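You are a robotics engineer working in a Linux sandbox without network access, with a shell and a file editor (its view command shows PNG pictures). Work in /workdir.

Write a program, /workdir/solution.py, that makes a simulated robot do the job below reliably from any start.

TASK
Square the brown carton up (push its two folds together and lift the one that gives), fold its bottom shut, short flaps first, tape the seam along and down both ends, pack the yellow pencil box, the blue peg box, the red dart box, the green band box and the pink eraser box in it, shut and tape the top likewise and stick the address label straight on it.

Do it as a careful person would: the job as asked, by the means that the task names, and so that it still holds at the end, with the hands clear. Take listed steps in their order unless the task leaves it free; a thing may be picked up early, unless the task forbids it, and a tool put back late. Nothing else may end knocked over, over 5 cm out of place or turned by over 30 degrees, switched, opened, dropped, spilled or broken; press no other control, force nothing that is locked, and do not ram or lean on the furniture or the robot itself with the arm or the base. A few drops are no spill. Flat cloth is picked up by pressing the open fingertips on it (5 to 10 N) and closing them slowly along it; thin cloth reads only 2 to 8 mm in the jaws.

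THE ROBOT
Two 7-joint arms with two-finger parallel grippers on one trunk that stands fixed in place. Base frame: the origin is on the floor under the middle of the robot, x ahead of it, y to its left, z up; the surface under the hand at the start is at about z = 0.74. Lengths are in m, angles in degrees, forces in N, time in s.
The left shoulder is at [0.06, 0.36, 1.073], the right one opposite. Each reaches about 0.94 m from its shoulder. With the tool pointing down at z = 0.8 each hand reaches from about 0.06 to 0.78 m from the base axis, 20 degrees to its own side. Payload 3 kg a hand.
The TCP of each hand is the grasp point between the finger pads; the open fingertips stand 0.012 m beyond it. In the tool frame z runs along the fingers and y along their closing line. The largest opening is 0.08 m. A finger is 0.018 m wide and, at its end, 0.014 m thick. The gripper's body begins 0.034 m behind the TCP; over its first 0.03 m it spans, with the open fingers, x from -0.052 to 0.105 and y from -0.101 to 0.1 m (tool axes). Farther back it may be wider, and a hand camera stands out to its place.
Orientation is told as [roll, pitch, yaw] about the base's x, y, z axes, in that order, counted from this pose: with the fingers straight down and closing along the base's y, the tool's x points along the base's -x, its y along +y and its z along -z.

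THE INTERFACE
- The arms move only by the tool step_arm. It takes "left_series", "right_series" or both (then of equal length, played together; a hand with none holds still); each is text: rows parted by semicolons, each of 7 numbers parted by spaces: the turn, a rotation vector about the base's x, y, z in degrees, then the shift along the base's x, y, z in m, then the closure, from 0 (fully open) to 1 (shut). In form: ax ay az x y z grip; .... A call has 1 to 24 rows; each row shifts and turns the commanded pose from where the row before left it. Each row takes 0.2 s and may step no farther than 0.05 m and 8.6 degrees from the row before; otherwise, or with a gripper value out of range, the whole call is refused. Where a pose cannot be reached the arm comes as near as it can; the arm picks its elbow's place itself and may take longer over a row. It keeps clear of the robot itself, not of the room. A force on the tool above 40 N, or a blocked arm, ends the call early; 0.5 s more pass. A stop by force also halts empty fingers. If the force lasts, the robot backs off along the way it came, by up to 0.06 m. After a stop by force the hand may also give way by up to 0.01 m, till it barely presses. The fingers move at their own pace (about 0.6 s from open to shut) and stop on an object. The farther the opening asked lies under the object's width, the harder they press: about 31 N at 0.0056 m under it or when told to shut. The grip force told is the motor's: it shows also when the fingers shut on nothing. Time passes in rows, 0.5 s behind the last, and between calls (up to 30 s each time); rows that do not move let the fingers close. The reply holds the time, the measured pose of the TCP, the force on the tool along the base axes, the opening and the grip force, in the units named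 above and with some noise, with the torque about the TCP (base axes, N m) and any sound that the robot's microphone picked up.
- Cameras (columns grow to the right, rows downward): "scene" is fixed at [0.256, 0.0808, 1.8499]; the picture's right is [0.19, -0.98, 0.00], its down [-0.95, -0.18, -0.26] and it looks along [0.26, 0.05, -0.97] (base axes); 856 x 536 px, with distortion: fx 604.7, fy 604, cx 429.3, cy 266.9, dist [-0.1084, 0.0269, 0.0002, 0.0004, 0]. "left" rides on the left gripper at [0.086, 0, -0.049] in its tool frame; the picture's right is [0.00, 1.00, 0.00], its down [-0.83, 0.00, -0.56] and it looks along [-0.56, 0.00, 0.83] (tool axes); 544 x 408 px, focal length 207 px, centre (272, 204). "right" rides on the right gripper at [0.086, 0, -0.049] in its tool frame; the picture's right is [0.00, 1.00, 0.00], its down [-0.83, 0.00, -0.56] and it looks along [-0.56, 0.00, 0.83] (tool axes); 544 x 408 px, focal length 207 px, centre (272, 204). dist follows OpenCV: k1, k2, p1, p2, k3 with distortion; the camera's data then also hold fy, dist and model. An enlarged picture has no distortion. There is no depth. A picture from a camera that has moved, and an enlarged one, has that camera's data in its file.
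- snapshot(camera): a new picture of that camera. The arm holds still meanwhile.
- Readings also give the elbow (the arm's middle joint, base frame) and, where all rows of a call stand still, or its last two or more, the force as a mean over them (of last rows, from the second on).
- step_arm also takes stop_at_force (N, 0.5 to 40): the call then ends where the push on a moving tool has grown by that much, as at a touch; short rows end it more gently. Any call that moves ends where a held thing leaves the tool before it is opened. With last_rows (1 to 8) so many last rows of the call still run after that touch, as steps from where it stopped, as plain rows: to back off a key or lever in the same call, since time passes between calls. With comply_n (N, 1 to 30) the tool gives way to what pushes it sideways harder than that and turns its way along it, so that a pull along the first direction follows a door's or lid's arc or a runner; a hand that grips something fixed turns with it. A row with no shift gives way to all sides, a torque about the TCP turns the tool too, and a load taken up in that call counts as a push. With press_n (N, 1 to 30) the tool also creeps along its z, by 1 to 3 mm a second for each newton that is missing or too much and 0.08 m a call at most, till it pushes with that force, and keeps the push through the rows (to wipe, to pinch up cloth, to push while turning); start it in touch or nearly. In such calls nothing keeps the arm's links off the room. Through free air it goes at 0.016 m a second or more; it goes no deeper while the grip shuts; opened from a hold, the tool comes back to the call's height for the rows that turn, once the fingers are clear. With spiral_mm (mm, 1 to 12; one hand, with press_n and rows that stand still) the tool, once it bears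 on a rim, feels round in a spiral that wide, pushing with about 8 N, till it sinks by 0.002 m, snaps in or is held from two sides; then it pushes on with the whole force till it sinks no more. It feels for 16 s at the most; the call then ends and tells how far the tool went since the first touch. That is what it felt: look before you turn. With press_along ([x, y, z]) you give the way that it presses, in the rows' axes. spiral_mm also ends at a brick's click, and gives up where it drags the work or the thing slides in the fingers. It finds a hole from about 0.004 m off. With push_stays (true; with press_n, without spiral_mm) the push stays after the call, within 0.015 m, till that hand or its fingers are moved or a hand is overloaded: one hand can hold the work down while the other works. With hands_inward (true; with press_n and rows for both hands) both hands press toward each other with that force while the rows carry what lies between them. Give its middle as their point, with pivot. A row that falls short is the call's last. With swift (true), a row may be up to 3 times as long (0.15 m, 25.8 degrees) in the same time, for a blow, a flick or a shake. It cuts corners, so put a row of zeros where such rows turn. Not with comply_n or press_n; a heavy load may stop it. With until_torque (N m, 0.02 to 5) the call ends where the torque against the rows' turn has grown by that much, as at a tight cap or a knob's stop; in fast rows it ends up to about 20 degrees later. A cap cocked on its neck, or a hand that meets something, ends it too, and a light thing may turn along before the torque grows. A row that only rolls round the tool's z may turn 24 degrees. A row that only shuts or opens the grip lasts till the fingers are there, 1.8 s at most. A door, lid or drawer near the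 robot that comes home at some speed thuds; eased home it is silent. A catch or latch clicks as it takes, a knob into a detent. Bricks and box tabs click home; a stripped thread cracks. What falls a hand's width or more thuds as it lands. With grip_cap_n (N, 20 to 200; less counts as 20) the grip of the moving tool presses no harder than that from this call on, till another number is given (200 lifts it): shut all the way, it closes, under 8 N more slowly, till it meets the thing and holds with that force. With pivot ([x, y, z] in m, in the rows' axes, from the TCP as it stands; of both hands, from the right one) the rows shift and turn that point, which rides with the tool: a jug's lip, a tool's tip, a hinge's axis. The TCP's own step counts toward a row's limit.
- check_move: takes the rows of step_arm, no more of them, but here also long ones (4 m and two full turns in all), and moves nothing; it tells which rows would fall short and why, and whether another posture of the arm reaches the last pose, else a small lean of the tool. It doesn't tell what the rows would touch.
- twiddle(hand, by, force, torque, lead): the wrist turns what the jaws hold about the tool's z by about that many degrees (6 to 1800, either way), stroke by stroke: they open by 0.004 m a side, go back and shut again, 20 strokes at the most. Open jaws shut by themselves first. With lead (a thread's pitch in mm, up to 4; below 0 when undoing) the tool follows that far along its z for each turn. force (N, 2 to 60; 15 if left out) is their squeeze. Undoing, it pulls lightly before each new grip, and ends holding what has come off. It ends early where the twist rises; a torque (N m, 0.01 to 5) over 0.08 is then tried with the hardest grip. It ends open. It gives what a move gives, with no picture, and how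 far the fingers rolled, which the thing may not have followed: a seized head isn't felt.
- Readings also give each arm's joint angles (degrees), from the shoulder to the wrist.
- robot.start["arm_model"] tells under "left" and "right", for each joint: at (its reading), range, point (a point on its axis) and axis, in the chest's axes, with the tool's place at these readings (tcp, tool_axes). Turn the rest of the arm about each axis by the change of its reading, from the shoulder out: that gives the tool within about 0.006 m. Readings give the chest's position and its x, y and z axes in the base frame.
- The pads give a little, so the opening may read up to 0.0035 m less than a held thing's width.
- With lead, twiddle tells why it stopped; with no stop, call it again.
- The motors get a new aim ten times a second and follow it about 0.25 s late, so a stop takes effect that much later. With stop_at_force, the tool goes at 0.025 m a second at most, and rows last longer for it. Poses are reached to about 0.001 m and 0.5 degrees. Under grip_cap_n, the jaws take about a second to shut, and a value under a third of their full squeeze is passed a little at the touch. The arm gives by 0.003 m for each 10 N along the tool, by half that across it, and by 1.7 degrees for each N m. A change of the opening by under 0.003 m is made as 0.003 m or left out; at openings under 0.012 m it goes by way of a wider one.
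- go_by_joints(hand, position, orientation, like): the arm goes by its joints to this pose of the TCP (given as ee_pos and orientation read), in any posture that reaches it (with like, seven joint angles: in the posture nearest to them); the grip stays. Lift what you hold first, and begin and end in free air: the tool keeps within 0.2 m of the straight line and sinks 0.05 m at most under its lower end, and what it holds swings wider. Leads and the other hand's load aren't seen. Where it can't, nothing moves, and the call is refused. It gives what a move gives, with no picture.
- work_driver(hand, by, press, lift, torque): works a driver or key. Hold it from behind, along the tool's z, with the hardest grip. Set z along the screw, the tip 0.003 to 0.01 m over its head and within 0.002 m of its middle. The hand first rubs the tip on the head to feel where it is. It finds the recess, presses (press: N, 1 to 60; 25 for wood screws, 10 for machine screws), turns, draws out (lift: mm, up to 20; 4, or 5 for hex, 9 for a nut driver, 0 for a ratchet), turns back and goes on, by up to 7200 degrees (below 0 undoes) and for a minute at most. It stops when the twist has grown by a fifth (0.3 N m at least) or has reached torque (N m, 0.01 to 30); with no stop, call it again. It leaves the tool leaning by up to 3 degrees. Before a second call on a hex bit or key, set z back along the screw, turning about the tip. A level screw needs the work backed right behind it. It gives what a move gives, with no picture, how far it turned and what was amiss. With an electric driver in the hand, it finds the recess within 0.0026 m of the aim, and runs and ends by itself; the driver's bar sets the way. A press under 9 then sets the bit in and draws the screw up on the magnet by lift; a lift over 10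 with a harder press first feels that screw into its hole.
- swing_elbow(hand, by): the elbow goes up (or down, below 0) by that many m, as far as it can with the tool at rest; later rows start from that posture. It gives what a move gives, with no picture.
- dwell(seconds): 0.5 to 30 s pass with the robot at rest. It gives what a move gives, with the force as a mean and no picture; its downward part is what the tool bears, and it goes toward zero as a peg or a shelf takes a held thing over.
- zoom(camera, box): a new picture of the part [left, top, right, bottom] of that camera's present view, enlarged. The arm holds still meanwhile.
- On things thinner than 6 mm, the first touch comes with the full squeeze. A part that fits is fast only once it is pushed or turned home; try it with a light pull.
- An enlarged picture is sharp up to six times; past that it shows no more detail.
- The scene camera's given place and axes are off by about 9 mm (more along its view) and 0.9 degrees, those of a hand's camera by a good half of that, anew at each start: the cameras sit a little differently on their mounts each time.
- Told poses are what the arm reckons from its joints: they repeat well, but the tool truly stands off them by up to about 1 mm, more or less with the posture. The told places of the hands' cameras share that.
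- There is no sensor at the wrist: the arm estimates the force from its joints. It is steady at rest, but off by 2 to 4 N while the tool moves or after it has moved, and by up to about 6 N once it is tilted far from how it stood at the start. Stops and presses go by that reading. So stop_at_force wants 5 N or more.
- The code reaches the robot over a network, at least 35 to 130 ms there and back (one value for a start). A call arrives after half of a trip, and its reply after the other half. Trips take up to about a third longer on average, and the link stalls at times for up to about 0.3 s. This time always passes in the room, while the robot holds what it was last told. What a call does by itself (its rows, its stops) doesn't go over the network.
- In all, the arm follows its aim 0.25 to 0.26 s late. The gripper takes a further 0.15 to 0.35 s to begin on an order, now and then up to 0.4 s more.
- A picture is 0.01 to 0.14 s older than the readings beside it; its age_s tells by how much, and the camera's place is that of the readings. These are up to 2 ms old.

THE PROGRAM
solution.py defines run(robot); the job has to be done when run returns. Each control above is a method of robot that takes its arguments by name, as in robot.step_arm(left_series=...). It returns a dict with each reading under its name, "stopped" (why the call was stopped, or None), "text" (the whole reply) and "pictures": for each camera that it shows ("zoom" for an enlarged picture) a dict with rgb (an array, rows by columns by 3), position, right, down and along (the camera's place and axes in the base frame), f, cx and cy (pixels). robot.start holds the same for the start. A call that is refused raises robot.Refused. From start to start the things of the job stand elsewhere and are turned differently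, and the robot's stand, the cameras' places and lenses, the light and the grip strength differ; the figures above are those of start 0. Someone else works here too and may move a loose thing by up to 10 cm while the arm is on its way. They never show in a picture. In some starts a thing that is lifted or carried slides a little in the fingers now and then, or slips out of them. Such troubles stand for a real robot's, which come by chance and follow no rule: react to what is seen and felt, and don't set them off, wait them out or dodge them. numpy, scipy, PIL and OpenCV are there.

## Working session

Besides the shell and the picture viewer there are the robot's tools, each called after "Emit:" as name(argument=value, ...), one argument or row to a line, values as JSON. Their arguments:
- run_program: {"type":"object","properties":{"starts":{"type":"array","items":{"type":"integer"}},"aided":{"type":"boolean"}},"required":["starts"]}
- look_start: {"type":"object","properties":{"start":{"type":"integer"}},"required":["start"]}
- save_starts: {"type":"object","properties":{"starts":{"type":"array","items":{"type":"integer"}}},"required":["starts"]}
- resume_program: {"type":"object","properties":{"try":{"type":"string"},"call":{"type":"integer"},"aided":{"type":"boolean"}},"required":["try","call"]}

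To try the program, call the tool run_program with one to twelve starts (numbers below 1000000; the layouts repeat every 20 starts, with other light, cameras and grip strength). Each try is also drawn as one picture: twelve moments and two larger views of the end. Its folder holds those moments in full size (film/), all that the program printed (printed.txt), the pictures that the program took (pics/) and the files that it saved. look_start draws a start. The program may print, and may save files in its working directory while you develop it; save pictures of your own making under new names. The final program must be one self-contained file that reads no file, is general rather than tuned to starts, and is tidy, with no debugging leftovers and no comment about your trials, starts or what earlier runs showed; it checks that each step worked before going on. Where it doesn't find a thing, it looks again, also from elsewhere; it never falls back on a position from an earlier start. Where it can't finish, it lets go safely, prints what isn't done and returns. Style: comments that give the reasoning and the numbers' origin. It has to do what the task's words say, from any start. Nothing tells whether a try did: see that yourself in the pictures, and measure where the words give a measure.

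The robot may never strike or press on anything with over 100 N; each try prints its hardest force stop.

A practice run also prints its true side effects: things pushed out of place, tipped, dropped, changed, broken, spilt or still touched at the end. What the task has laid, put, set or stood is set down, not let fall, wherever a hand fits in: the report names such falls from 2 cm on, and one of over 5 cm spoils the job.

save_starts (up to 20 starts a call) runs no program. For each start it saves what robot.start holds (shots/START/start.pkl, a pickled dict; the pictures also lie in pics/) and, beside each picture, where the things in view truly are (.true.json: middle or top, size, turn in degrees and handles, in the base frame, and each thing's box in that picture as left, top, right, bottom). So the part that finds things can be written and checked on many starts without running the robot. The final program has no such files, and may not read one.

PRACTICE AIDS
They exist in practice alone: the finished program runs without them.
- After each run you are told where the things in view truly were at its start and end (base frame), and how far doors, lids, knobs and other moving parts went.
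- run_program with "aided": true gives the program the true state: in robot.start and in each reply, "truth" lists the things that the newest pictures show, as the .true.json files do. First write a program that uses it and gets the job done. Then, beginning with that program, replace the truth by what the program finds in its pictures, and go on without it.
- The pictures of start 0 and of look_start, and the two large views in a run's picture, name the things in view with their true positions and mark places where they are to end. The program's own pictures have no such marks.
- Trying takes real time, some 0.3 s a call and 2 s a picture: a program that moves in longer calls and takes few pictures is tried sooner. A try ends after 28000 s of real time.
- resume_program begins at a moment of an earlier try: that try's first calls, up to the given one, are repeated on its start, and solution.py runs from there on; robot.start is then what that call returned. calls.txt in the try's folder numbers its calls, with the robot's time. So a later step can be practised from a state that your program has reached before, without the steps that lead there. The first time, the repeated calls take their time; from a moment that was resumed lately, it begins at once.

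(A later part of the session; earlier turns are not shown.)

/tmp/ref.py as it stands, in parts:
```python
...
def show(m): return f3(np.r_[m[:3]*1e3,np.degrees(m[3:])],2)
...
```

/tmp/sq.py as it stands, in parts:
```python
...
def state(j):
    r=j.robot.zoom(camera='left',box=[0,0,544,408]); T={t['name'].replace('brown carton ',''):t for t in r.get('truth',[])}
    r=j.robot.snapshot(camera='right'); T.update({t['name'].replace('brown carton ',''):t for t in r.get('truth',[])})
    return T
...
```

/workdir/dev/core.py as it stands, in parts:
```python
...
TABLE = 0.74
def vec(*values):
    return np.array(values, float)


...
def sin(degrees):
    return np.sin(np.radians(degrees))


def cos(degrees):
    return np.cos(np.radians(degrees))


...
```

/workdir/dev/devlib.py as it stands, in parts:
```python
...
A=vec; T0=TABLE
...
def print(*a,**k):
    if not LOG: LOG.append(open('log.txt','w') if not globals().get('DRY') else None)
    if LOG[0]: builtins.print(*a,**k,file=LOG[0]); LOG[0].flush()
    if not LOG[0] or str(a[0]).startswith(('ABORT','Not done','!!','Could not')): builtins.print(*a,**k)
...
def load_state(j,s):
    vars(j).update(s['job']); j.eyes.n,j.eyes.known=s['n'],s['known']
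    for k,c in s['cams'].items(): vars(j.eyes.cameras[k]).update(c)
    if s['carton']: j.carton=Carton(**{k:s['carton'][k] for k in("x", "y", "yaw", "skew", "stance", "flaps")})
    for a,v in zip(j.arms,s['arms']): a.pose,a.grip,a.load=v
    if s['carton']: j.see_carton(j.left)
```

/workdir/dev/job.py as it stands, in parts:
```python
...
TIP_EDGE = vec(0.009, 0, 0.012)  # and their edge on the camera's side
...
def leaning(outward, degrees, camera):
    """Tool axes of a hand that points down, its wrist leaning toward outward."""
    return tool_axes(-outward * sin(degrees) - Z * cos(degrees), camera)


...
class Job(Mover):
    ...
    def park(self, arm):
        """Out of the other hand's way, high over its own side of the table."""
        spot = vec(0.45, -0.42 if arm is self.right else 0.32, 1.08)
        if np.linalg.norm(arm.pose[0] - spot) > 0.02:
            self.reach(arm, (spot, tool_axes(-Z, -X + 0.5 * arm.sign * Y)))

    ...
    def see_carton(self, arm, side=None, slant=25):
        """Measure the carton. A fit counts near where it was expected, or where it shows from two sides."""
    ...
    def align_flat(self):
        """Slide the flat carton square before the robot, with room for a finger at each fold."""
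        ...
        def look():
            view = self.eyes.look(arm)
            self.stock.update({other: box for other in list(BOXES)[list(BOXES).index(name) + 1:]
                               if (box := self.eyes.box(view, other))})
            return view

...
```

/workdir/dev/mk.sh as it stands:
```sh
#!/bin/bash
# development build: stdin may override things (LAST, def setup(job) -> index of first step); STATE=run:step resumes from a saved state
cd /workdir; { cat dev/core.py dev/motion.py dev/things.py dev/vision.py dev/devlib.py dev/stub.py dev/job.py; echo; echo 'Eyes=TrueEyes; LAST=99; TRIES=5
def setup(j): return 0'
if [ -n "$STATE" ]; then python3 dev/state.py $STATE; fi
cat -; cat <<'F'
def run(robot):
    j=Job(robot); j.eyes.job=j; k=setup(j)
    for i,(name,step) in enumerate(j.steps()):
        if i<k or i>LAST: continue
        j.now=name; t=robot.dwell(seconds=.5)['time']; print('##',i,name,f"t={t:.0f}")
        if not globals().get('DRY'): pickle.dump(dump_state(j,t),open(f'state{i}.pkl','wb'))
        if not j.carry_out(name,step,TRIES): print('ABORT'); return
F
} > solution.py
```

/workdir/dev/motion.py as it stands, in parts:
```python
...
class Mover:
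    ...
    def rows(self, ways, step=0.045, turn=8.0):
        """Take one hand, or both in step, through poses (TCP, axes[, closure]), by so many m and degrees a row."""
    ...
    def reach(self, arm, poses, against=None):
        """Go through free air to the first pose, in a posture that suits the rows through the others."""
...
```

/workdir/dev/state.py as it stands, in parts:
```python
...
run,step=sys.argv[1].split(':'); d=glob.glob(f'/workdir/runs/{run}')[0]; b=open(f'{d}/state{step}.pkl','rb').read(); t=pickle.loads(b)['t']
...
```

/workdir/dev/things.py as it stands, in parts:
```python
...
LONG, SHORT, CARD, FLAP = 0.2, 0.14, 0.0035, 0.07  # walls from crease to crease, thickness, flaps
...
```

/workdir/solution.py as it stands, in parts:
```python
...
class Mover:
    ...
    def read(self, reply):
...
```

```bash
cd /workdir && grep -n "def bounds" -A62 dev/vision.py; cat dev/things.py | sed -n 1,98p
```

```text
358:    def bounds(self, views):
359-        """From a chart of the table: y of the wall, x of the leaflet's foot, and the spots that the tray covers."""
360-        xs, ys = np.arange(0.3, 0.95, 0.005), np.arange(-0.12, 0.8, 0.005)
361-        spots = grid(xs, ys, (TABLE,))
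362-        seen = np.ma.masked_all((len(views), len(spots), 2))
363-        for k, view in enumerate(views):
364-            shown = view.shows(spots)
365-            seen[k, shown] = sample(np.dstack([view.tint.real, view.tint.imag]), view.pixels(spots[shown]))
366-        # The median leaves out what stands over the table, as that covers other spots in each view.
367-        tint = (np.ma.median(seen, 0).filled(9) @ (1, 1j)).reshape(len(xs), len(ys))
368-
369-        def solid(mask):
370-            return cv2.morphologyEx(mask.astype(np.uint8), cv2.MORPH_OPEN, np.ones((3, 3))) > 0
371-
372-        x, y, _ = spots.T.reshape(3, *tint.shape)
373-        wood = solid(np.abs(tint - WOOD_TINT) < 0.09) & (x > 0.42)
374-        wall = np.median([ys[row].max() for row in wood if row.any()] or [0.51])  # it rises from the table's left edge
375-        white = solid(np.abs(tint) < 0.08) & (x > 0.58) & (y < wall - 0.02)
376-        count, parts, sizes, _ = cv2.connectedComponentsWithStats(white.astype(np.uint8))
377-        leaflet = x[parts == 1 + sizes[1:, cv2.CC_STAT_AREA].argmax()].min() - 0.005 if count > 1 else 0.62
378-        tray = solid(np.abs(tint - TRAY_TINT) < 0.07) & (y > 0.1) & (y < wall - 0.01) & (x > 0.34)
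379-        return wall, leaflet, spots[tray.ravel()]
380-
381-    def gun(self, view):
382-        """The spot to grip the gun by, and the ways toward its head and out of its hub.
383-
384-        It lies on its plate, but after a fall it may lean on something or stand on its roll.
385-        """
386-        fits = [(0.0045, None)]
387-        for handle, hub in permutations(view.patches(view.tinted(*GUN_TINT), TABLE + 0.04, 0.0012, 0.01), 2):
388-            ahead, usual = hub[1] - handle[1], GUN_RED[1].mean(0) - GUN_RED[0].mean(0)
389-            if abs(np.linalg.norm(ahead) - np.linalg.norm(usual)) > 0.05:
390-                continue
391-            yaw = bearing(ahead) - bearing(usual)
392-            hulls, start = [handle[0], hub[0]], (*(handle[1] + heading(yaw) * 0.05)[:2], yaw)
393-            x, miss = view.fit(hulls, [shape + Z * GUN_MIDDLE for shape in GUN_RED], start)
394-            fits.append((miss, (vec(*x[:2], GUN_MIDDLE), heading(x[2]), Z)))
395-            for roll in (-80, -40, 0, 40, 80) if miss > 0.0012 else ():
396-                x, miss = view.fit(hulls, GUN_RED, (*start, GUN_MIDDLE + 0.02, 0, roll))
397-                grip, nose, out = placed(np.array([(0, 0, 0), X, Z]), *x)
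398-                if -0.02 < grip[2] - TABLE < 0.1 and abs(x[4]) < 42 and (view.eye()[0] - grip) @ (out - grip) > 0 and (out - grip)[2] < cos(5):
399-                    fits.append((miss + 0.0007, (grip, nose - grip, out - grip)))  # a freer fit is always a little better
400-        self.miss = min(fits, key=lambda fit: fit[0])[0]  # DEV
401-        return min(fits, key=lambda fit: fit[0])[1]
402-
403-    def box(self, view, name):
404-        """A box's middle, the way of its length and its size as it lies, on any of its faces."""
405-        (a, b, c), (hue, least), _ = BOXES[name]
406-        warmer = hue + 0.13 * wrap(np.angle(WOOD_TINT, deg=True) - hue)  # its shaded sides are lit by the table
407-        pure, fits = view.tinted(hue, least), []
408-        for mask in (pure, view.tinted(warmer, least, 29)):
409-            for hull, middle in view.patches(mask, TABLE + 0.02, 0.6 * b * c, 3 * a * b)[:3]:
410-                if pure[cv2.fillConvexPoly(np.zeros(pure.shape, np.uint8), hull.astype(np.int32), 1) > 0].mean() < 0.06:
411-                    continue  # the wider range of hues also takes in other things
412-                pixel = np.linalg.norm(middle - view.eye()[0]) / view.f
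413-                # After a slip it may lie on its side or on another box, but a poor fit is the likelier reason.
414-                for size, base, doubt in (((a, b, c), 0.003, 0), ((a, c, b), 0.002, 0.0003), ((b, c, a), 0.002, 0.0008),
415-                                          ((a, b, c), 0.03, 0.0005)):
416-                    z = TABLE + base + size[2] / 2
417-                    corners = grid((-0.5, 0.5), (-0.5, 0.5), (-0.5, 0.5)) * size + Z * z
418-                    for yaw in (0, 60, 120):
419-                        x, miss = view.fit([hull], [corners], vec(*middle[:2], yaw))
420-                        if miss + doubt < 0.0025 + pixel:


# ---------------------------------------------------------------- the things of the job
# Sizes are those of this carton, these boxes, this gun and this label, in m.

LONG, SHORT, CARD, FLAP = 0.2, 0.14, 0.0035, 0.07  # walls from crease to crease, thickness, flaps
SHORT_CREASE, LONG_CREASE = 0.042, 0.0455  # the flaps' creases, from the middle of the walls
SLIT = 0.003  # the flaps end so far short of their walls' folds
RIM = LONG_CREASE + FLAP  # from there to the edge of an unfolded flap
LID = LONG_CREASE + CARD  # and to the face of a shut end
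# Length, width, height; the hue and least depth of its colour; its place in the carton, along the seam toward the robot.
BOXES = {
    "yellow pencil box": ((0.094, 0.046, 0.020), (84, 0.6), -0.045),
    "blue peg box": ((0.080, 0.044, 0.032), (-132, 0.4), 0.003),
    "red dart box": ((0.090, 0.034, 0.022), (5, 0.4), 0.048),
    "green band box": ((0.054, 0.046, 0.034), (150, 0.3), -0.043),
    "pink eraser box": ((0.050, 0.040, 0.026), (-28, 0.2), 0.045),
}
TRAY_RIM = TABLE + 0.012
LABEL_LENGTH, LABEL_WIDTH = 0.114, 0.076
FEEDER_WIDTH, FEEDER_TOP, FEEDER_SETBACK = 0.12, TABLE + 0.075, 0.026  # its middle lies behind the label's
# The gun is told from its roller: along the handle toward the head, across it toward the roll.
GUN_GRIP = (-0.174, 0.034)  # as near to its middle of mass as the handle goes
GUN_TINT = (9, 0.4, 21)  # hue, least depth and spread of its red, which reaches halfway to the tape's orange
GUN_HANDLE = 0.022  # its thickness between the jaws
GUN_MIDDLE = TABLE + 0.028  # height of the handle's middle where it lies on its side
GUN_BALLS = [(0, 0, 0.03), (-0.04, 0.02, 0.03), (-0.104, 0.059, 0.058), (-0.23, 0.034, 0.02), (-0.275, 0.034, 0.02)]
# Its red parts, told from the grip: the rounded handle with its bracket, and the face of the hub.
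GUN_RED = [np.r_[[(x, 0.0115 * cos(a), 0.0115 * sin(a)) for x in (-0.116, 0.016) for a in range(0, 360, 30)],
                 grid((0.003, 0.016), (-0.008, 0.008), (-0.024,))],
           np.array([vec(0.0724, 0.027, 0.026) + 0.036 * heading(a) for a in range(0, 360, 15)])]
# The wrist leans toward the head by 8 degrees, which keeps its joints off their ends while taping.
GUN_IN_HAND = (rot(Y, -8) @ vec(GUN_GRIP[0], -GUN_GRIP[1], 0), rot(Y, -8))  # roller and axes, in tool axes
FLAT, LYING, STANDING = "flat", "lying", "standing"


class Carton:
    """The carton: flat or lying on a short wall, with the end in work toward the robot, or standing with it up.

    u points to that end, s along the long walls (when it stands, toward the robot), n across them (then
    to the right), and m along the short walls, skew degrees off n. flaps[end, side] holds the folds:
    end 0 is the one in work, and the sides are those toward s, -s, n and -n.
    """

    def __init__(self, x, y, yaw, skew, stance, flaps=np.zeros((2, 4))):
        self.x, self.y, self.yaw, self.skew, self.stance = x, y, yaw, skew, stance
        self.flaps = np.array(flaps, float)
        self.depth = LID - CARD / 2 if self.flaps[1].min() > 80 else RIM  # to the other end
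        front = -heading(yaw)
        right = vec(-front[1], front[0], 0)
        if stance == STANDING:
            self.u, self.s, self.n, height = Z, front, right, self.depth
        elif stance == LYING:
            self.u, self.s, self.n = front, right * sin(skew) - Z * cos(skew), right * cos(skew) + Z * sin(skew)
            height = CARD + LONG / 2 * cos(skew)
        else:
            self.u, self.s, self.n, height = front, right, Z, CARD + SHORT / 2 * cos(skew)
        self.m = self.n * cos(skew) + self.s * sin(skew)
        self.centre = vec(x, y, TABLE + height)
        self.axes = np.c_[self.s, self.n, self.u]
        self.top = self.centre + self.u * LID

    def but(self, **changes):
        return Carton(**{**{k: getattr(self, k) for k in ("x", "y", "yaw", "skew", "stance", "flaps")}, **changes})

    def is_near(self, other, distance, degrees):
        return self.stance == other.stance and np.linalg.norm(self.centre - other.centre) < distance \
            and abs(wrap(self.yaw - other.yaw, 180)) < degrees

    def folded(self, sides, degrees):
        flaps = self.flaps.copy()
        flaps[0, sides] = degrees
        return self.but(flaps=flaps)

    def wall(self, side):
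        """Middle of a wall's inner face, the way along it, its inward normal, its length and its flaps' crease."""
        k = 1 - 2 * (side % 2)
        if side < 2:
            outward = self.s * cos(self.skew) - self.n * sin(self.skew)
            return self.centre + k * self.s * LONG / 2, self.m, -k * outward, SHORT, SHORT_CREASE
        return self.centre + k * self.m * SHORT / 2, self.s, -k * self.n, LONG, LONG_CREASE

    def corners(self):
        reach = LID if self.flaps[0].min() > 80 else RIM
        box = grid((-LONG / 2 - CARD, LONG / 2 + CARD), (-SHORT / 2 - CARD, SHORT / 2 + CARD), (-self.depth, reach))
        return self.centre + box @ np.array([self.s, self.m, self.u])

    def slabs(self):
        """Walls and flaps, each as a corner and the three edges from there."""
        slabs = []
        for side in range(4):
            middle, way, inward, length, crease = self.wall(side)
            slabs.append((middle - way * length / 2 - self.u * crease, way * length, self.u * 2 * crease, -inward * CARD))
            length -= 2 * SLIT
            for end, a in zip((self.u, -self.u), self.flaps[:, side]):
                slabs.append((middle - way * length / 2 + end * crease, way * length,
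                              (end * cos(a) + inward * sin(a)) * FLAP, (end * sin(a) - inward * cos(a)) * CARD))
        return np.array(slabs)
```

```bash
cd /workdir && cat > /tmp/p1.py <<'E'
def setup(j):
    load_state(j,STATE)
    flat=j.align_flat()
    for push,lean in ((0.01,0),(0.01,0),(0.008,0),(0.006,0)):
        e = -flat.s
        joint = vec(*(flat.centre - e * (LONG - SHORT) / 2)[:2], TABLE)
        def folds(opened, rise, push, lift=0.002, slide=0.0):
            out, foot = CARD * max(sin(rise), sin(opened - rise)) - push, joint + e * slide
            left = foot + e * (LONG * cos(rise) + out) + Z * (LONG * sin(rise) + 0.0041 + lift)
            right = foot - e * (SHORT * cos(opened - rise) + out) + Z * (SHORT * sin(opened - rise) - 0.0028 + lift)
            Rl, Rr = leaning(e, max(10, min(rise, opened / 2) - 15), -e), leaning(-e, np.clip(rise - 15, 0, 56), e)
            return {j.left: (left - Rl @ TIP_EDGE, Rl, 0.3), j.right: (right - Rr @ TIP_EDGE, Rr, 0.3)}
        def through(*states, step=0.015):
            j.rows({arm: [state[arm] for state in states] for arm in j.arms}, step=step)
        diamond = [folds(a, a / 2, 0) for a in np.linspace(32, 143, 26)[1:]]
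        back = [folds(135 - 42 * f, 68 + 10 * f, 0, slide=0.09 * min(1, 1.6 * f)) for f in np.linspace(0, 1, 9)]
        for arm in j.arms:
            j.reach(arm, [state[arm] for state in [folds(2, 0, -0.008, 0.08), folds(2, 0, 0, 0)] + diamond[::6] + back[::4]])
        through(folds(2, 0, -0.008, 0.012), step=0.04)
        through(folds(2, 0, -0.008, 0.004), step=0.008)
        through(folds(2, 0, -0.008, 0), step=0.002)
        j.show('down')
        through(folds(2, 0, push, 0), step=0.006)
        j.show(f"push {push}"); j.q()
        try:
            for a in (1,2,3,4,5,6,8):
                through(folds(2+a, a, push, 0), step=0.01); j.show(str(a))
                if a in (3,8): j.look(A(.48,0,.75),.5)
            through(folds(2, 0, push, 0), step=0.01)
        except Failed as f: print('stop',f); j.show()
        through(folds(2, 0, -0.008, 0), step=0.006)
        through(folds(2, 0, -0.008, 0.08), step=0.04)
        j.park(j.right); flat=j.see_carton(j.left)
    return 99
E
cat dev/state.py; STATE=119_start148:1 dev/mk.sh < /tmp/p1.py
```

```text
import sys,pickle,glob,re
run,step=sys.argv[1].split(':'); d=glob.glob(f'/workdir/runs/{run}')[0]; b=open(f'{d}/state{step}.pkl','rb').read(); t=pickle.loads(b)['t']
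c=min((l.split() for l in open(d+'/calls.txt') if 'dwell' in l),key=lambda l:abs(float(l[1])-t))
print(f'def setup(j): load_state(j,pickle.loads({b!r})); return {step}'); print('resume',run,'call',c[0],file=sys.stderr)resume 119_start148 call 20
```

```bash
cd /workdir && ls shots | head -50 | tr '\n' ' '; cat dev/lay.py; cat dev/dryjob.py | cut -c1-220; cat dev/dryall.sh
```

```text
0 1 10 11 12 13 14 15 16 17 18 19 2 3 4 5 6 7 8 9 import json,numpy as np
def truth(s):
    seen={}
    for c in ['scene','left','right']:
        for t in json.load(open(f'/workdir/shots/{s}/pics/000_{c}.true.json'))['things']: seen[t['name'].replace('brown carton ','')]=t
    return seen
import sys,time,pickle; sys.path.insert(0,'/workdir/dev'); import fake,numpy as np
from lay import truth
ns={'DRY':1}; exec(open('/workdir/solution.py').read(),ns); globals().update(ns)
Mover.look=lambda *a,**k:None; Mover.show=lambda *a:None; Mover.q=lambda *a:None
def go(i):
    T=truth(i); st=pickle.load(open(f'/workdir/shots/{i}/start.pkl','rb'))
    if 'brown carton' not in T: T['brown carton']=dict(centre=[.43,.03,.742],yaw=-90)
    lab=T['address label']['centre']; fl=T['brown carton']['centre']
    T.setdefault('red tape gun',dict(centre=[lab[0]-.01,lab[1]+.18,.769],yaw=0))
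    T.setdefault('carton leaflet',dict(centre=[fl[0]+.31,0,.87],yaw=-90))
    T.setdefault('grey stock tray',dict(centre=[.46,.36,.746],yaw=4,size=[.225,.27,.012]))
    class E(TrueEyes):
        def __init__(s,r): s.known=T; s.k=0
        def handle(s,v): return vec(0,0,0)
        def look(s,*a): v=lambda:0; v.T=T; return v
        def save(s,*a,**k): pass
        def calibrate(s,views): t=T['brown carton']; e=-heading(t['yaw']); c=np.array(t['centre'])-e*.07; return Carton(c[0],c[1],t['yaw']+90,88,FLAT)
        def bounds(s,views): return (*true_bounds(T),true_tray(T)+Y*.015)
        def gun(s,v): g=true_gun(T); s.k+=1; return (g[0] if s.k==1 else s.job.seen['tape gun']),g[1],Z
        def box(s,v,name): return true_box(T,name)
        def carton(s,v,g): return g[0],1
        def label(s,v,*a): return true_label(T)
        def inside(s,v,c,name): return s.job.seen[name][1]<.15
        def taped(s,v,sp,*a): return np.ones(len(sp),bool)
        def share(s,*a): return 1
        def gapes(s,*a): return False
        def label_slant(s,*a): return 0
    ns['Eyes']=E
    r=fake.make(ns,st['left_joint angles'],st['right_joint angles'],0,0)
    J=ns['Job']; oj=ns['Mover'].jaws
    def jaws(s,arm,o):
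        r.w[arm.name]=0; oj(s,arm,o)
        if o==0: r.w[arm.name]=arm.width=.02 if 'tape' in s.now else next((b[0][1] for k,b in BOXES.items() if k in s.now),.003)
    J.jaws=jaws
    def wait(s,seconds=.5):
        ow(s,seconds); s.sounds+=['rip','snap']
        if 'tape' in s.now and s.gun_home:
            ro=s.right.pose[0]+s.right.pose[1]@s.gun_in_hand[0]-s.carton.top
            s.right.moment=s.carton.n*(ro@s.carton.s>-.12); s.right.force=Z*8*(ro[2]>0)
    ow=ns['Mover'].wait; J.wait=wait
    t=time.time(); ns['run'](r); print('LAYOUT',i,'cpu',round(time.time()-t),'robot',round(r.t),'calls',r.calls)
for i in sys.argv[1:]: go(int(i))
cd /workdir; (python3 dev/dryjob.py 0 1 2 3 4 5 6 7 8 9 > /tmp/a.txt 2>&1 & python3 dev/dryjob.py 10 11 12 13 14 15 16 17 18 19 > /tmp/b.txt 2>&1; wait); cat /tmp/a.txt /tmp/b.txt | awk '/^##/{s=$2} /LAYOUT/{printf "%s:%s/%s ",$2,$4,$6} /ABORT|Error/{print "\n"s": "$0} /!plan.*\(.*-[0-9]\.[0-9][0-9][,)].*->/{print "\n"s": "substr($0,1,110)} /!audit/&&s!=12{print "\n"s": "substr($0,1,120)}' | cut -c1-250 | grep . | head -20
```

```bash
cd /workdir && python3 - <<'E'
import subprocess
s=subprocess.run(['python3','dev/state.py','119_start148:1'],capture_output=True,text=True).stdout
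open('/tmp/st148.py','w').write(s.replace('def setup(j): load_state(j,','STATE=(').replace('); return 1',')'))
E
tail -c 60 /tmp/st148.py; cat /tmp/st148.py /tmp/p1.py | dev/mk.sh; python3 -m py_compile solution.py
```

```text
00\x00\x00\x00\x00G\x00\x00\x00\x00\x00\x00\x00\x00euuu.'))
```

Emit:
resume_program(
  try="119_start148",
  call=20,
  aided=true,
)

```text
start 148: the program ran to its end; ended at 179 s after 101 calls; force stops 0; side effects: none; picture: runs/120_start148/film.png
truly, at the start (base frame, m): brown carton middle [0.478, 0.02, 0.742], turned -90.0 degrees; yellow pencil box middle [0.41, 0.441, 0.754], turned 4.0 degrees; brown carton inside top [0.438, 0.02, 0.813], turned -90.0 degrees; blue peg box middle [0.413, 0.356, 0.76], turned 4.0 degrees; red dart box middle [0.422, 0.272, 0.755], turned 4.0 degrees; green band box middle [0.521, 0.415, 0.761], turned 4.0 degrees; pink eraser box middle [0.528, 0.315, 0.757], turned 4.0 degrees; address label middle [0.522, -0.485, 0.815], turned -90.0 degrees; brown carton back wall middle [0.478, -0.12, 0.751], turned to 178.0 degrees (shut 90.0, open 0.0); brown carton back top flap middle [0.559, -0.12, 0.751], turned to 0.0 degrees (shut 90.0, open 0.0); brown carton back bottom flap middle [0.397, -0.12, 0.751], turned to 0.0 degrees (shut 90.0, open 0.0); brown carton left wall middle [0.478, 0.05, 0.748], turned to 2.0 degrees (shut 90.0, open 0.0); brown carton front top flap middle [0.559, 0.02, 0.742], turned to 0.0 degrees (shut 90.0, open 0.0); brown carton front bottom flap middle [0.397, 0.02, 0.742], turned to 0.0 degrees (shut 90.0, open 0.0); brown carton left top flap middle [0.555, 0.05, 0.748], turned to 0.0 degrees (shut 90.0, open 0.0); brown carton left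 bottom flap middle [0.401, 0.05, 0.748], turned to 0.0 degrees (shut 90.0, open 0.0)
truly, at the end (base frame, m): brown carton middle [0.478, 0.079, 0.742], turned -90.0 degrees; yellow pencil box middle [0.41, 0.441, 0.754], turned 4.0 degrees; brown carton inside top [0.439, 0.079, 0.813], turned -90.0 degrees; blue peg box middle [0.413, 0.356, 0.76], turned 4.0 degrees; red dart box middle [0.422, 0.272, 0.755], turned 4.0 degrees; green band box middle [0.521, 0.415, 0.761], turned 4.0 degrees; pink eraser box middle [0.528, 0.315, 0.757], turned 4.0 degrees; address label middle [0.522, -0.485, 0.815], turned -90.0 degrees; brown carton back wall middle [0.479, -0.061, 0.751], turned to 178.0 degrees (shut 90.0, open 0.0); brown carton back bottom flap middle [0.397, -0.061, 0.751], turned to 0.0 degrees (shut 90.0, open 0.0); brown carton left wall middle [0.478, 0.109, 0.748], turned to 2.0 degrees (shut 90.0, open 0.0); brown carton front bottom flap middle [0.397, 0.079, 0.742], turned to 0.1 degrees (shut 90.0, open 0.0); brown carton right wall middle [0.479, -0.092, 0.744], turned to 2.0 degrees (shut 90.0, open 0.0); brown carton left bottom flap middle [0.401, 0.109, 0.748], turned to 0.0 degrees (shut 90.0, open 0.0); brown carton back top flap middle [0.56, -0.061, 0.751], turned to 0.0 degrees (shut 90.0, open 0.0); brown carton right bottom flap middle [0.401, -0.091, 0.744], turned to 0.0 degrees (shut 90.0, open 0.0)
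truly, parts that move: brown carton back wall turns from 90 (shut) to 0 (open) degrees: 178 at the start, 170.5 to 178 on the way, 178 at the end; brown carton back top flap turns from 90 (shut) to 0 (open) degrees: 0 at the start, 0 to 0 on the way, 0 at the end; brown carton back bottom flap turns from 90 (shut) to 0 (open) degrees: 0 at the start, 0 to 0 on the way, 0 at the end; brown carton left wall turns from 90 (shut) to 0 (open) degrees: 2 at the start, 2 to 9.5 on the way, 2 at the end; brown carton front top flap turns from 90 (shut) to 0 (open) degrees: 0 at the start, 0 to 0.1 on the way, 0.1 at the end; brown carton front bottom flap turns from 90 (shut) to 0 (open) degrees: 0 at the start, 0 to 0.1 on the way, 0.1 at the end; brown carton left top flap turns from 90 (shut) to 0 (open) degrees: 0 at the start, 0 to 0 on the way, 0 at the end; brown carton left bottom flap turns from 90 (shut) to 0 (open) degrees: 0 at the start, 0 to 0 on the way, 0 at the end
```

```bash
cd /workdir; cut -c1-170 runs/120_start148/log.txt | grep -v '!way'
```

```text
   flat (0.479,-0.049) d(-0,-2) yaw -0.2 skew 88.0 (0,0,0,0) q0.73 err (1.4,0.6) -0.2 0.0 
   flat (0.479,-0.050) d(-0,-0) yaw -0.1 skew 88.0 (0,0,0,0) q0.73 err (1.3,0.5) -0.1 0.0 
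[drag] |L (479,-50,765) e(-0.0,-0.1,4.7) F(-2.2,4.9,10.9) w79.8
[dragged] |L (480,7,765) e(0.2,-2.7,4.8) F(-0.9,-3.1,10.7) w80.1
   flat (0.480,0.007) d(0,-3) yaw -0.2 skew 88.0 (0,0,0,0) q0.73 err (0.8,0.0) -0.2 0.0 
[down] |L (480,195,754) e(0.3,-0.4,-0.1) F(0.6,1.5,-0.1) w56.1 |R (479,-180,754) e(0.0,0.4,0.1) F(-0.3,1.7,0.6) w56.1
[push 0.01] |L (480,187,755) e(0.5,8.8,0.5) F(-0.6,23.7,1.1) w56.1 |R (479,-172,754) e(-0.1,-9.4,-0.3) F(-0.6,-21.8,4.4) w56.1
   q (19,26,6,142,39,10,76) (35,27,-8,142,15,12,104)
[1] |L (480,186,757) e(0.3,8.6,-0.7) F(0.2,23.8,-2.1) w56.1 |R (479,-172,753) e(-0.2,-9.8,-1.2) F(-0.1,-21.9,2.0) w56.1
[2] |L (480,186,761) e(0.5,8.7,-0.3) F(0.5,24.1,-1.5) w56.1 |R (479,-172,753) e(-0.2,-9.8,-1.2) F(-0.1,-22.1,1.8) w56.1
[3] |L (481,186,764) e(0.9,8.7,-0.7) F(0.3,24.4,-2.2) w56.1 |R (479,-172,753) e(-0.2,-9.8,-1.2) F(-0.5,-22.1,2.4) w56.1
    {'back wall': 178.0} [[0.479, 0.077, 0.748], -90.0, 2]
[4] |L (480,186,768) e(0.5,8.7,-0.8) F(1.2,23.3,-1.3) w56.1 |R (479,-172,753) e(-0.2,-9.7,-1.2) F(-0.5,-22.3,2.1) w56.1
[5] |L (480,186,771) e(0.4,9.0,-0.4) F(0.9,24.1,-1.4) w56.1 |R (479,-172,753) e(-0.2,-9.7,-1.2) F(-0.5,-22.4,2.6) w56.1
[6] |L (480,186,775) e(0.3,9.1,-0.7) F(0.5,24.7,-1.2) w56.1 |R (479,-172,753) e(-0.2,-9.6,-1.2) F(-0.3,-22.3,2.2) w56.1
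[8] |L (481,184,782) e(0.9,8.3,0.0) F(0.4,22.3,0.4) w56.1 |R (479,-172,753) e(-0.2,-9.5,-1.2) F(-0.2,-22.1,2.6) w56.1
    {'left wall': 9.5, 'back wall': 170.5} [[0.479, 0.076, 0.756], -90.0, 8]
   flat (0.480,0.007) d(0,1) yaw -0.1 skew 88.0 (0,0,0,0) q0.73 err (0.7,0.2) -0.1 0.0 
[down] |L (480,196,755) e(-0.0,-0.2,0.2) F(-0.7,1.5,0.4) w56.1 |R (480,-180,754) e(0.3,0.2,-0.1) F(-1.2,0.8,1.0) w56.1
[push 0.01] |L (480,187,755) e(0.3,9.1,0.6) F(-1.5,27.1,0.7) w56.1 |R (479,-171,754) e(-0.1,-9.2,-0.3) F(-0.9,-23.3,4.7) w56.1
   q (20,26,5,142,39,10,76) (36,27,-9,142,17,13,103)
[1] |L (480,187,757) e(0.2,8.9,-1.1) F(-1.0,26.5,-1.7) w56.1 |R (479,-171,753) e(-0.2,-9.2,-0.9) F(-1.1,-24.2,3.9) w56.1
[2] |L (480,187,761) e(0.4,9.0,-0.1) F(-0.5,25.3,-1.5) w56.1 |R (479,-171,753) e(-0.2,-9.2,-1.0) F(-0.5,-23.8,3.1) w56.1
[3] |L (480,187,764) e(0.4,9.2,-0.6) F(0.1,25.2,-1.8) w56.1 |R (479,-171,753) e(-0.2,-9.1,-1.0) F(-1.1,-24.0,3.6) w56.1
    {'back wall': 178.0} [[0.479, 0.078, 0.748], -90.0, 2]
[4] |L (480,187,768) e(0.4,9.3,-0.6) F(0.3,25.4,-1.3) w56.1 |R (479,-171,753) e(-0.2,-9.1,-0.9) F(-1.0,-24.2,3.8) w56.1
[5] |L (480,187,771) e(0.3,9.3,-0.5) F(-0.3,26.0,-1.8) w56.1 |R (479,-171,753) e(-0.2,-9.1,-1.0) F(-1.0,-24.4,3.4) w56.1
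[6] |L (481,187,775) e(0.7,9.4,-0.7) F(-1.4,26.3,-1.9) w56.1 |R (479,-171,753) e(-0.2,-9.0,-1.0) F(-1.0,-24.1,3.2) w56.1
[8] |L (480,186,782) e(0.2,9.1,-0.4) F(0.3,23.7,0.3) w56.1 |R (479,-171,753) e(-0.2,-8.9,-1.0) F(-0.4,-24.3,3.2) w56.1
    {'left wall': 9.4, 'back wall': 170.6} [[0.479, 0.077, 0.755], -90.0, 8]
   flat (0.479,0.008) d(-0,1) yaw -0.1 skew 88.0 (0,0,0,0) q0.74 err (1.2,-0.2) -0.1 0.0 
[down] |L (479,197,754) e(-0.4,-0.1,-0.1) F(-0.2,2.2,-0.3) w56.1 |R (479,-180,754) e(0.0,-0.2,-0.1) F(-0.4,1.0,0.4) w56.1
[push 0.008] |L (480,188,755) e(0.9,6.9,0.3) F(-1.3,19.6,0.9) w56.1 |R (478,-170,753) e(-0.5,-7.2,-0.9) F(0.4,-15.9,3.2) w56.1
   q (20,26,6,142,40,10,75) (35,27,-8,142,16,13,103)
[1] |L (479,188,757) e(-0.1,7.1,-0.6) F(-1.0,20.0,-1.5) w56.1 |R (478,-171,753) e(-0.4,-7.3,-1.1) F(-0.1,-17.3,1.5) w56.1
[2] |L (480,188,760) e(0.6,7.2,-1.1) F(-1.5,19.5,-2.2) w56.1 |R (478,-171,753) e(-0.4,-7.3,-1.1) F(-0.1,-17.1,1.7) w56.1
[3] |L (480,188,764) e(0.5,7.2,-0.5) F(-0.5,18.5,-1.8) w56.1 |R (478,-171,753) e(-0.4,-7.3,-1.1) F(-0.5,-17.4,2.5) w56.1
    {'back wall': 178.0} [[0.478, 0.078, 0.748], -90.0, 2]
[4] |L (480,188,767) e(0.2,7.3,-0.9) F(0.7,20.0,-2.2) w56.1 |R (478,-171,753) e(-0.4,-7.2,-1.1) F(-0.4,-17.7,2.3) w56.1
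[5] |L (480,187,771) e(0.1,7.0,-0.6) F(0.6,21.0,-2.5) w56.1 |R (478,-171,753) e(-0.4,-7.2,-1.1) F(0.1,-17.8,1.6) w56.1
[6] |L (480,187,775) e(0.4,7.2,-0.7) F(1.1,19.6,-2.2) w56.1 |R (479,-171,753) e(-0.3,-7.3,-1.1) F(-0.7,-14.6,2.4) w56.1
[8] |L (480,187,782) e(0.4,7.3,-0.2) F(0.3,20.1,-1.8) w56.1 |R (479,-171,753) e(-0.1,-7.8,-1.0) F(0.4,-15.9,0.8) w56.1
    {'back wall': 178.0} [[0.478, 0.077, 0.761], -90.0, 5]
   flat (0.480,0.008) d(0,1) yaw -0.0 skew 88.0 (0,0,0,0) q0.73 err (1.5,0.3) -0.0 0.0 
[down] |L (479,198,754) e(-0.1,0.3,-0.3) F(-0.3,0.9,0.9) w56.1 |R (479,-178,754) e(-0.2,0.4,0.3) F(-0.7,-0.1,0.3) w56.1
[push 0.006] |L (480,189,755) e(0.6,5.2,0.3) F(0.3,16.9,0.2) w56.1 |R (479,-170,754) e(-0.2,-5.5,-0.2) F(0.3,-13.9,3.1) w56.1
   q (19,26,6,142,40,10,75) (36,27,-9,142,17,13,102)
[1] |L (480,189,757) e(0.1,5.6,-0.5) F(0.0,15.3,-1.8) w56.1 |R (479,-170,753) e(-0.5,-4.9,-1.0) F(-0.2,-12.9,0.7) w56.1
[2] |L (480,189,761) e(0.3,5.3,-0.2) F(-1.0,15.3,-2.4) w56.1 |R (479,-170,753) e(-0.5,-5.2,-1.0) F(-0.1,-13.3,0.8) w56.1
[3] |L (480,189,764) e(0.1,5.5,-0.5) F(-1.4,15.4,-2.4) w56.1 |R (479,-170,753) e(-0.6,-5.0,-1.0) F(0.0,-13.1,0.7) w56.1
    {'back wall': 178.0} [[0.478, 0.079, 0.748], -90.0, 2]
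[4] |L (480,188,768) e(0.3,5.4,-0.8) F(-0.2,15.0,-2.2) w56.1 |R (479,-170,753) e(-0.6,-5.0,-1.0) F(-0.3,-13.4,0.8) w56.1
[5] |L (480,188,771) e(0.4,5.2,-0.8) F(-0.9,15.3,-2.0) w56.1 |R (479,-170,753) e(-0.5,-5.2,-1.0) F(-0.4,-12.4,0.5) w56.1
[6] |L (480,188,775) e(0.4,5.2,-0.3) F(-0.7,16.3,-2.1) w56.1 |R (479,-170,753) e(-0.4,-5.3,-1.0) F(0.0,-12.6,0.1) w56.1
[8] |L (480,187,782) e(0.2,5.5,-0.5) F(-2.3,16.7,-1.3) w56.1 |R (479,-171,753) e(-0.4,-5.5,-1.1) F(-0.4,-13.4,0.7) w56.1
    {'back wall': 178.0} [[0.478, 0.078, 0.761], -90.0, 5]
   flat (0.479,0.009) d(-0,1) yaw 0.1 skew 88.0 (0,0,0,0) q0.73 err (1.1,0.2) 0.1 0.0 
```

```bash
cd /workdir && python3 - <<'E'
s=open('/tmp/p1.py').read()
s=s.replace("for push,lean in ((0.01,0),(0.01,0),(0.008,0),(0.006,0)):","for push,step in ((0.01,.01),(0.01,.004))*7:")
a=s.index("        j.show('down')"); b=s.index("        through(folds(2, 0, -0.008, 0), step=0.006)")
s=s[:a]+'''        through(folds(2, 0, push, 0), step=0.006)
        j.show(f"push {push} {step}")
        try:
            through(folds(10, 8, push, 0), step=step); j.show('up'); j.look(A(.48,0,.75),.5)
            through(folds(2, 0, push, 0), step=0.01)
        except Failed as f: print('stop',str(f)[:60]); j.show()
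'''+s[b:]
open('/tmp/p2.py','w').write(s)
E
cat /tmp/st148.py /tmp/p2.py | dev/mk.sh; python3 -m py_compile solution.py
```

```text
(no output)
```

Emit:
resume_program(
  try="119_start148",
  call=20,
  aided=true,
)

```text
start 148: the program ran to its end; ended at 368 s after 213 calls; force stops 0; side effects: none; picture: runs/121_start148/film.png
truly, at the start (base frame, m): brown carton middle [0.478, 0.02, 0.742], turned -90.0 degrees; yellow pencil box middle [0.41, 0.441, 0.754], turned 4.0 degrees; brown carton inside top [0.438, 0.02, 0.813], turned -90.0 degrees; blue peg box middle [0.413, 0.356, 0.76], turned 4.0 degrees; red dart box middle [0.422, 0.272, 0.755], turned 4.0 degrees; green band box middle [0.521, 0.415, 0.761], turned 4.0 degrees; pink eraser box middle [0.528, 0.315, 0.757], turned 4.0 degrees; address label middle [0.522, -0.485, 0.815], turned -90.0 degrees; brown carton back wall middle [0.478, -0.12, 0.751], turned to 178.0 degrees (shut 90.0, open 0.0); brown carton back top flap middle [0.559, -0.12, 0.751], turned to 0.0 degrees (shut 90.0, open 0.0); brown carton back bottom flap middle [0.397, -0.12, 0.751], turned to 0.0 degrees (shut 90.0, open 0.0); brown carton left wall middle [0.478, 0.05, 0.748], turned to 2.0 degrees (shut 90.0, open 0.0); brown carton front top flap middle [0.559, 0.02, 0.742], turned to 0.0 degrees (shut 90.0, open 0.0); brown carton front bottom flap middle [0.397, 0.02, 0.742], turned to 0.0 degrees (shut 90.0, open 0.0); brown carton left top flap middle [0.555, 0.05, 0.748], turned to 0.0 degrees (shut 90.0, open 0.0); brown carton left bottom flap middle [0.401, 0.05, 0.748], turned to 0.0 degrees (shut 90.0, open 0.0)
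truly, at the end (base frame, m): brown carton middle [0.477, 0.084, 0.742], turned -89.0 degrees; yellow pencil box middle [0.41, 0.441, 0.754], turned 4.0 degrees; brown carton inside top [0.437, 0.083, 0.813], turned -89.0 degrees; blue peg box middle [0.413, 0.356, 0.76], turned 4.0 degrees; red dart box middle [0.422, 0.272, 0.755], turned 4.0 degrees; green band box middle [0.521, 0.415, 0.761], turned 4.0 degrees; pink eraser box middle [0.528, 0.315, 0.757], turned 4.0 degrees; address label middle [0.522, -0.485, 0.815], turned -90.0 degrees; brown carton back wall middle [0.48, -0.056, 0.751], turned to 178.0 degrees (shut 90.0, open 0.0); brown carton back bottom flap middle [0.399, -0.058, 0.751], turned to 0.0 degrees (shut 90.0, open 0.0); brown carton left wall middle [0.476, 0.114, 0.748], turned to 2.0 degrees (shut 90.0, open 0.0); brown carton front bottom flap middle [0.395, 0.082, 0.742], turned to 0.1 degrees (shut 90.0, open 0.0); brown carton right wall middle [0.481, -0.087, 0.744], turned to 2.0 degrees (shut 90.0, open 0.0); brown carton left bottom flap middle [0.399, 0.112, 0.748], turned to 0.0 degrees (shut 90.0, open 0.0); brown carton back top flap middle [0.561, -0.055, 0.751], turned to 0.0 degrees (shut 90.0, open 0.0); brown carton right bottom flap middle [0.403, -0.088, 0.744], turned to 0.2 degrees (shut 90.0, open 0.0)
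truly, parts that move: brown carton back wall turns from 90 (shut) to 0 (open) degrees: 178 at the start, 170 to 178 on the way, 178 at the end; brown carton back top flap turns from 90 (shut) to 0 (open) degrees: 0 at the start, 0 to 0 on the way, 0 at the end; brown carton back bottom flap turns from 90 (shut) to 0 (open) degrees: 0 at the start, 0 to 0 on the way, 0 at the end; brown carton left wall turns from 90 (shut) to 0 (open) degrees: 2 at the start, 2 to 10 on the way, 2 at the end; brown carton front top flap turns from 90 (shut) to 0 (open) degrees: 0 at the start, 0 to 0.1 on the way, 0.1 at the end; brown carton front bottom flap turns from 90 (shut) to 0 (open) degrees: 0 at the start, 0 to 0.1 on the way, 0.1 at the end; brown carton left top flap turns from 90 (shut) to 0 (open) degrees: 0 at the start, 0 to 0 on the way, 0 at the end; brown carton left bottom flap turns from 90 (shut) to 0 (open) degrees: 0 at the start, 0 to 0 on the way, 0 at the end
```

```bash
cd /workdir && cut -c1-150 runs/121_start148/log.txt | grep -v '!way' | grep -v "^\[up" | sed 's/ w56.[0-9]//g; s/flat (.*err/err/'
```

```text
   err (1.4,0.5) -0.2 0.0 
   err (1.3,0.6) -0.1 0.0 
[drag] |L (480,-50,765) e(0.5,-0.5,4.7) F(-1.8,5.8,11.2) w79.8
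[dragged] |L (480,7,765) e(0.1,-2.9,4.6) F(-1.1,-2.5,10.9) w80.1
   err (1.1,0.4) -0.0 0.0 
[push 0.01 0.01] |L (480,186,755) e(0.5,9.0,0.7) F(-0.6,26.1,2.5) |R (479,-172,754) e(-0.4,-9.0,-0.3) F(-0.1,-22.2,5.1)
    {'right wall': 9.5, 'left wall': 9.5, 'back wall': 170.5} [[0.478, 0.076, 0.755], -90.0, 8]
   err (1.3,0.4) 0.0 0.0 
[push 0.01 0.004] |L (480,187,755) e(0.3,8.5,0.4) F(-1.0,26.7,2.8) |R (480,-172,754) e(0.2,-9.8,0.0) F(-0.3,-23.2,4.9)
    {'back wall': 177.8} [[0.478, 0.077, 0.761], -90.0, 5]
   err (1.2,0.5) 0.1 0.0 
[push 0.01 0.01] |L (480,188,755) e(0.7,8.9,0.8) F(-1.8,24.9,1.4) |R (480,-171,754) e(0.1,-9.4,0.0) F(-0.4,-22.0,5.3)
    {'right wall': 9.4, 'left wall': 9.4, 'back wall': 170.6} [[0.478, 0.077, 0.756], -90.0, 8]
   err (1.0,0.3) 0.2 0.0 
[push 0.01 0.004] |L (479,188,755) e(0.3,8.9,0.5) F(0.3,26.3,2.4) |R (480,-170,753) e(0.3,-9.3,-0.7) F(0.0,-22.3,5.8)
    {'right wall': 9.7, 'left wall': 9.7, 'back wall': 170.3} [[0.478, 0.078, 0.756], -90.0, 8]
   err (1.1,0.2) -0.3 0.0 
[push 0.01 0.01] |L (479,189,755) e(0.5,8.9,0.6) F(-2.3,26.4,1.7) |R (481,-169,754) e(0.4,-9.6,-0.3) F(0.5,-25.7,4.7)
    {'right wall': 9.4, 'left wall': 9.4, 'back wall': 170.6} [[0.479, 0.079, 0.755], -90.0, 8]
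   err (1.6,0.0) 0.2 0.0 
[push 0.01 0.004] |L (479,190,755) e(0.3,9.1,0.4) F(-1.3,25.2,1.7) |R (481,-169,754) e(0.4,-9.3,-0.2) F(0.0,-22.1,5.3)
    {'back wall': 178.0} [[0.478, 0.08, 0.761], -90.0, 5]
   err (1.2,0.1) -0.2 0.0 
[push 0.01 0.01] |L (479,190,755) e(0.5,9.1,0.5) F(-0.4,25.7,1.7) |R (481,-168,754) e(-0.0,-9.3,-0.4) F(-0.3,-23.5,3.9)
    {'right wall': 9.6, 'left wall': 9.6, 'back wall': 170.4} [[0.478, 0.08, 0.756], -89.0, 8]
   err (1.1,0.0) -0.1 0.0 
[push 0.01 0.004] |L (479,191,755) e(0.1,9.1,0.5) F(-0.4,24.0,1.0) |R (482,-167,754) e(0.5,-9.1,-0.3) F(-0.8,-24.2,4.0)
    {'right wall': 9.7, 'left wall': 9.7, 'back wall': 170.3} [[0.479, 0.08, 0.756], -89.0, 8]
   err (1.2,0.3) 0.0 0.0 
[push 0.01 0.01] |L (479,191,755) e(0.8,8.7,0.3) F(0.5,25.7,2.4) w55.8 |R (483,-167,754) e(0.7,-9.5,-0.2) F(0.7,-23.0,4.1)
    {'right wall': 9.7, 'left wall': 9.7, 'back wall': 170.3} [[0.479, 0.081, 0.756], -90.0, 8]
   err (1.0,0.0) -0.1 0.0 
[push 0.01 0.004] |L (479,192,755) e(1.0,9.2,0.3) F(0.9,25.8,1.7) w55.8 |R (482,-167,754) e(0.3,-9.4,-0.5) F(2.2,-24.2,3.5)
    {'right wall': 9.7, 'left wall': 9.7, 'back wall': 170.3} [[0.478, 0.081, 0.756], -89.0, 8]
   err (1.0,0.2) 0.0 0.0 
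[push 0.01 0.01] |L (479,192,754) e(1.3,9.1,-0.1) F(0.4,24.6,0.2) w55.8 |R (481,-166,754) e(-0.0,-9.5,-0.6) F(-1.5,-23.0,2.7)
    {'right wall': 10.0, 'left wall': 10.0, 'back wall': 170.0} [[0.478, 0.082, 0.756], -89.0, 8]
   err (1.4,0.4) -0.0 0.0 
[push 0.01 0.004] |L (480,192,755) e(1.2,8.7,0.3) F(0.1,27.1,1.4) |R (482,-166,754) e(-0.2,-9.5,-0.4) F(-1.1,-23.6,3.6)
    {'right wall': 9.5, 'left wall': 9.5, 'back wall': 170.5} [[0.478, 0.082, 0.756], -89.0, 8]
   err (1.0,0.4) -0.1 0.0 
[push 0.01 0.01] |L (477,192,755) e(0.2,9.0,0.2) F(0.1,26.5,1.4) |R (483,-166,754) e(0.4,-9.2,-0.3) F(0.1,-22.3,3.6)
    {'right wall': 9.7, 'left wall': 9.7, 'back wall': 170.3} [[0.477, 0.082, 0.756], -89.0, 8]
   err (1.2,0.3) -0.2 0.0 
[push 0.01 0.004] |L (477,194,755) e(0.5,9.1,0.5) F(0.3,26.5,0.4) |R (483,-165,754) e(0.6,-9.1,0.0) F(0.6,-22.0,4.1)
    {'right wall': 9.5, 'left wall': 9.5, 'back wall': 170.5} [[0.477, 0.083, 0.756], -89.0, 8]
   err (1.7,0.1) -0.2 0.0 
```

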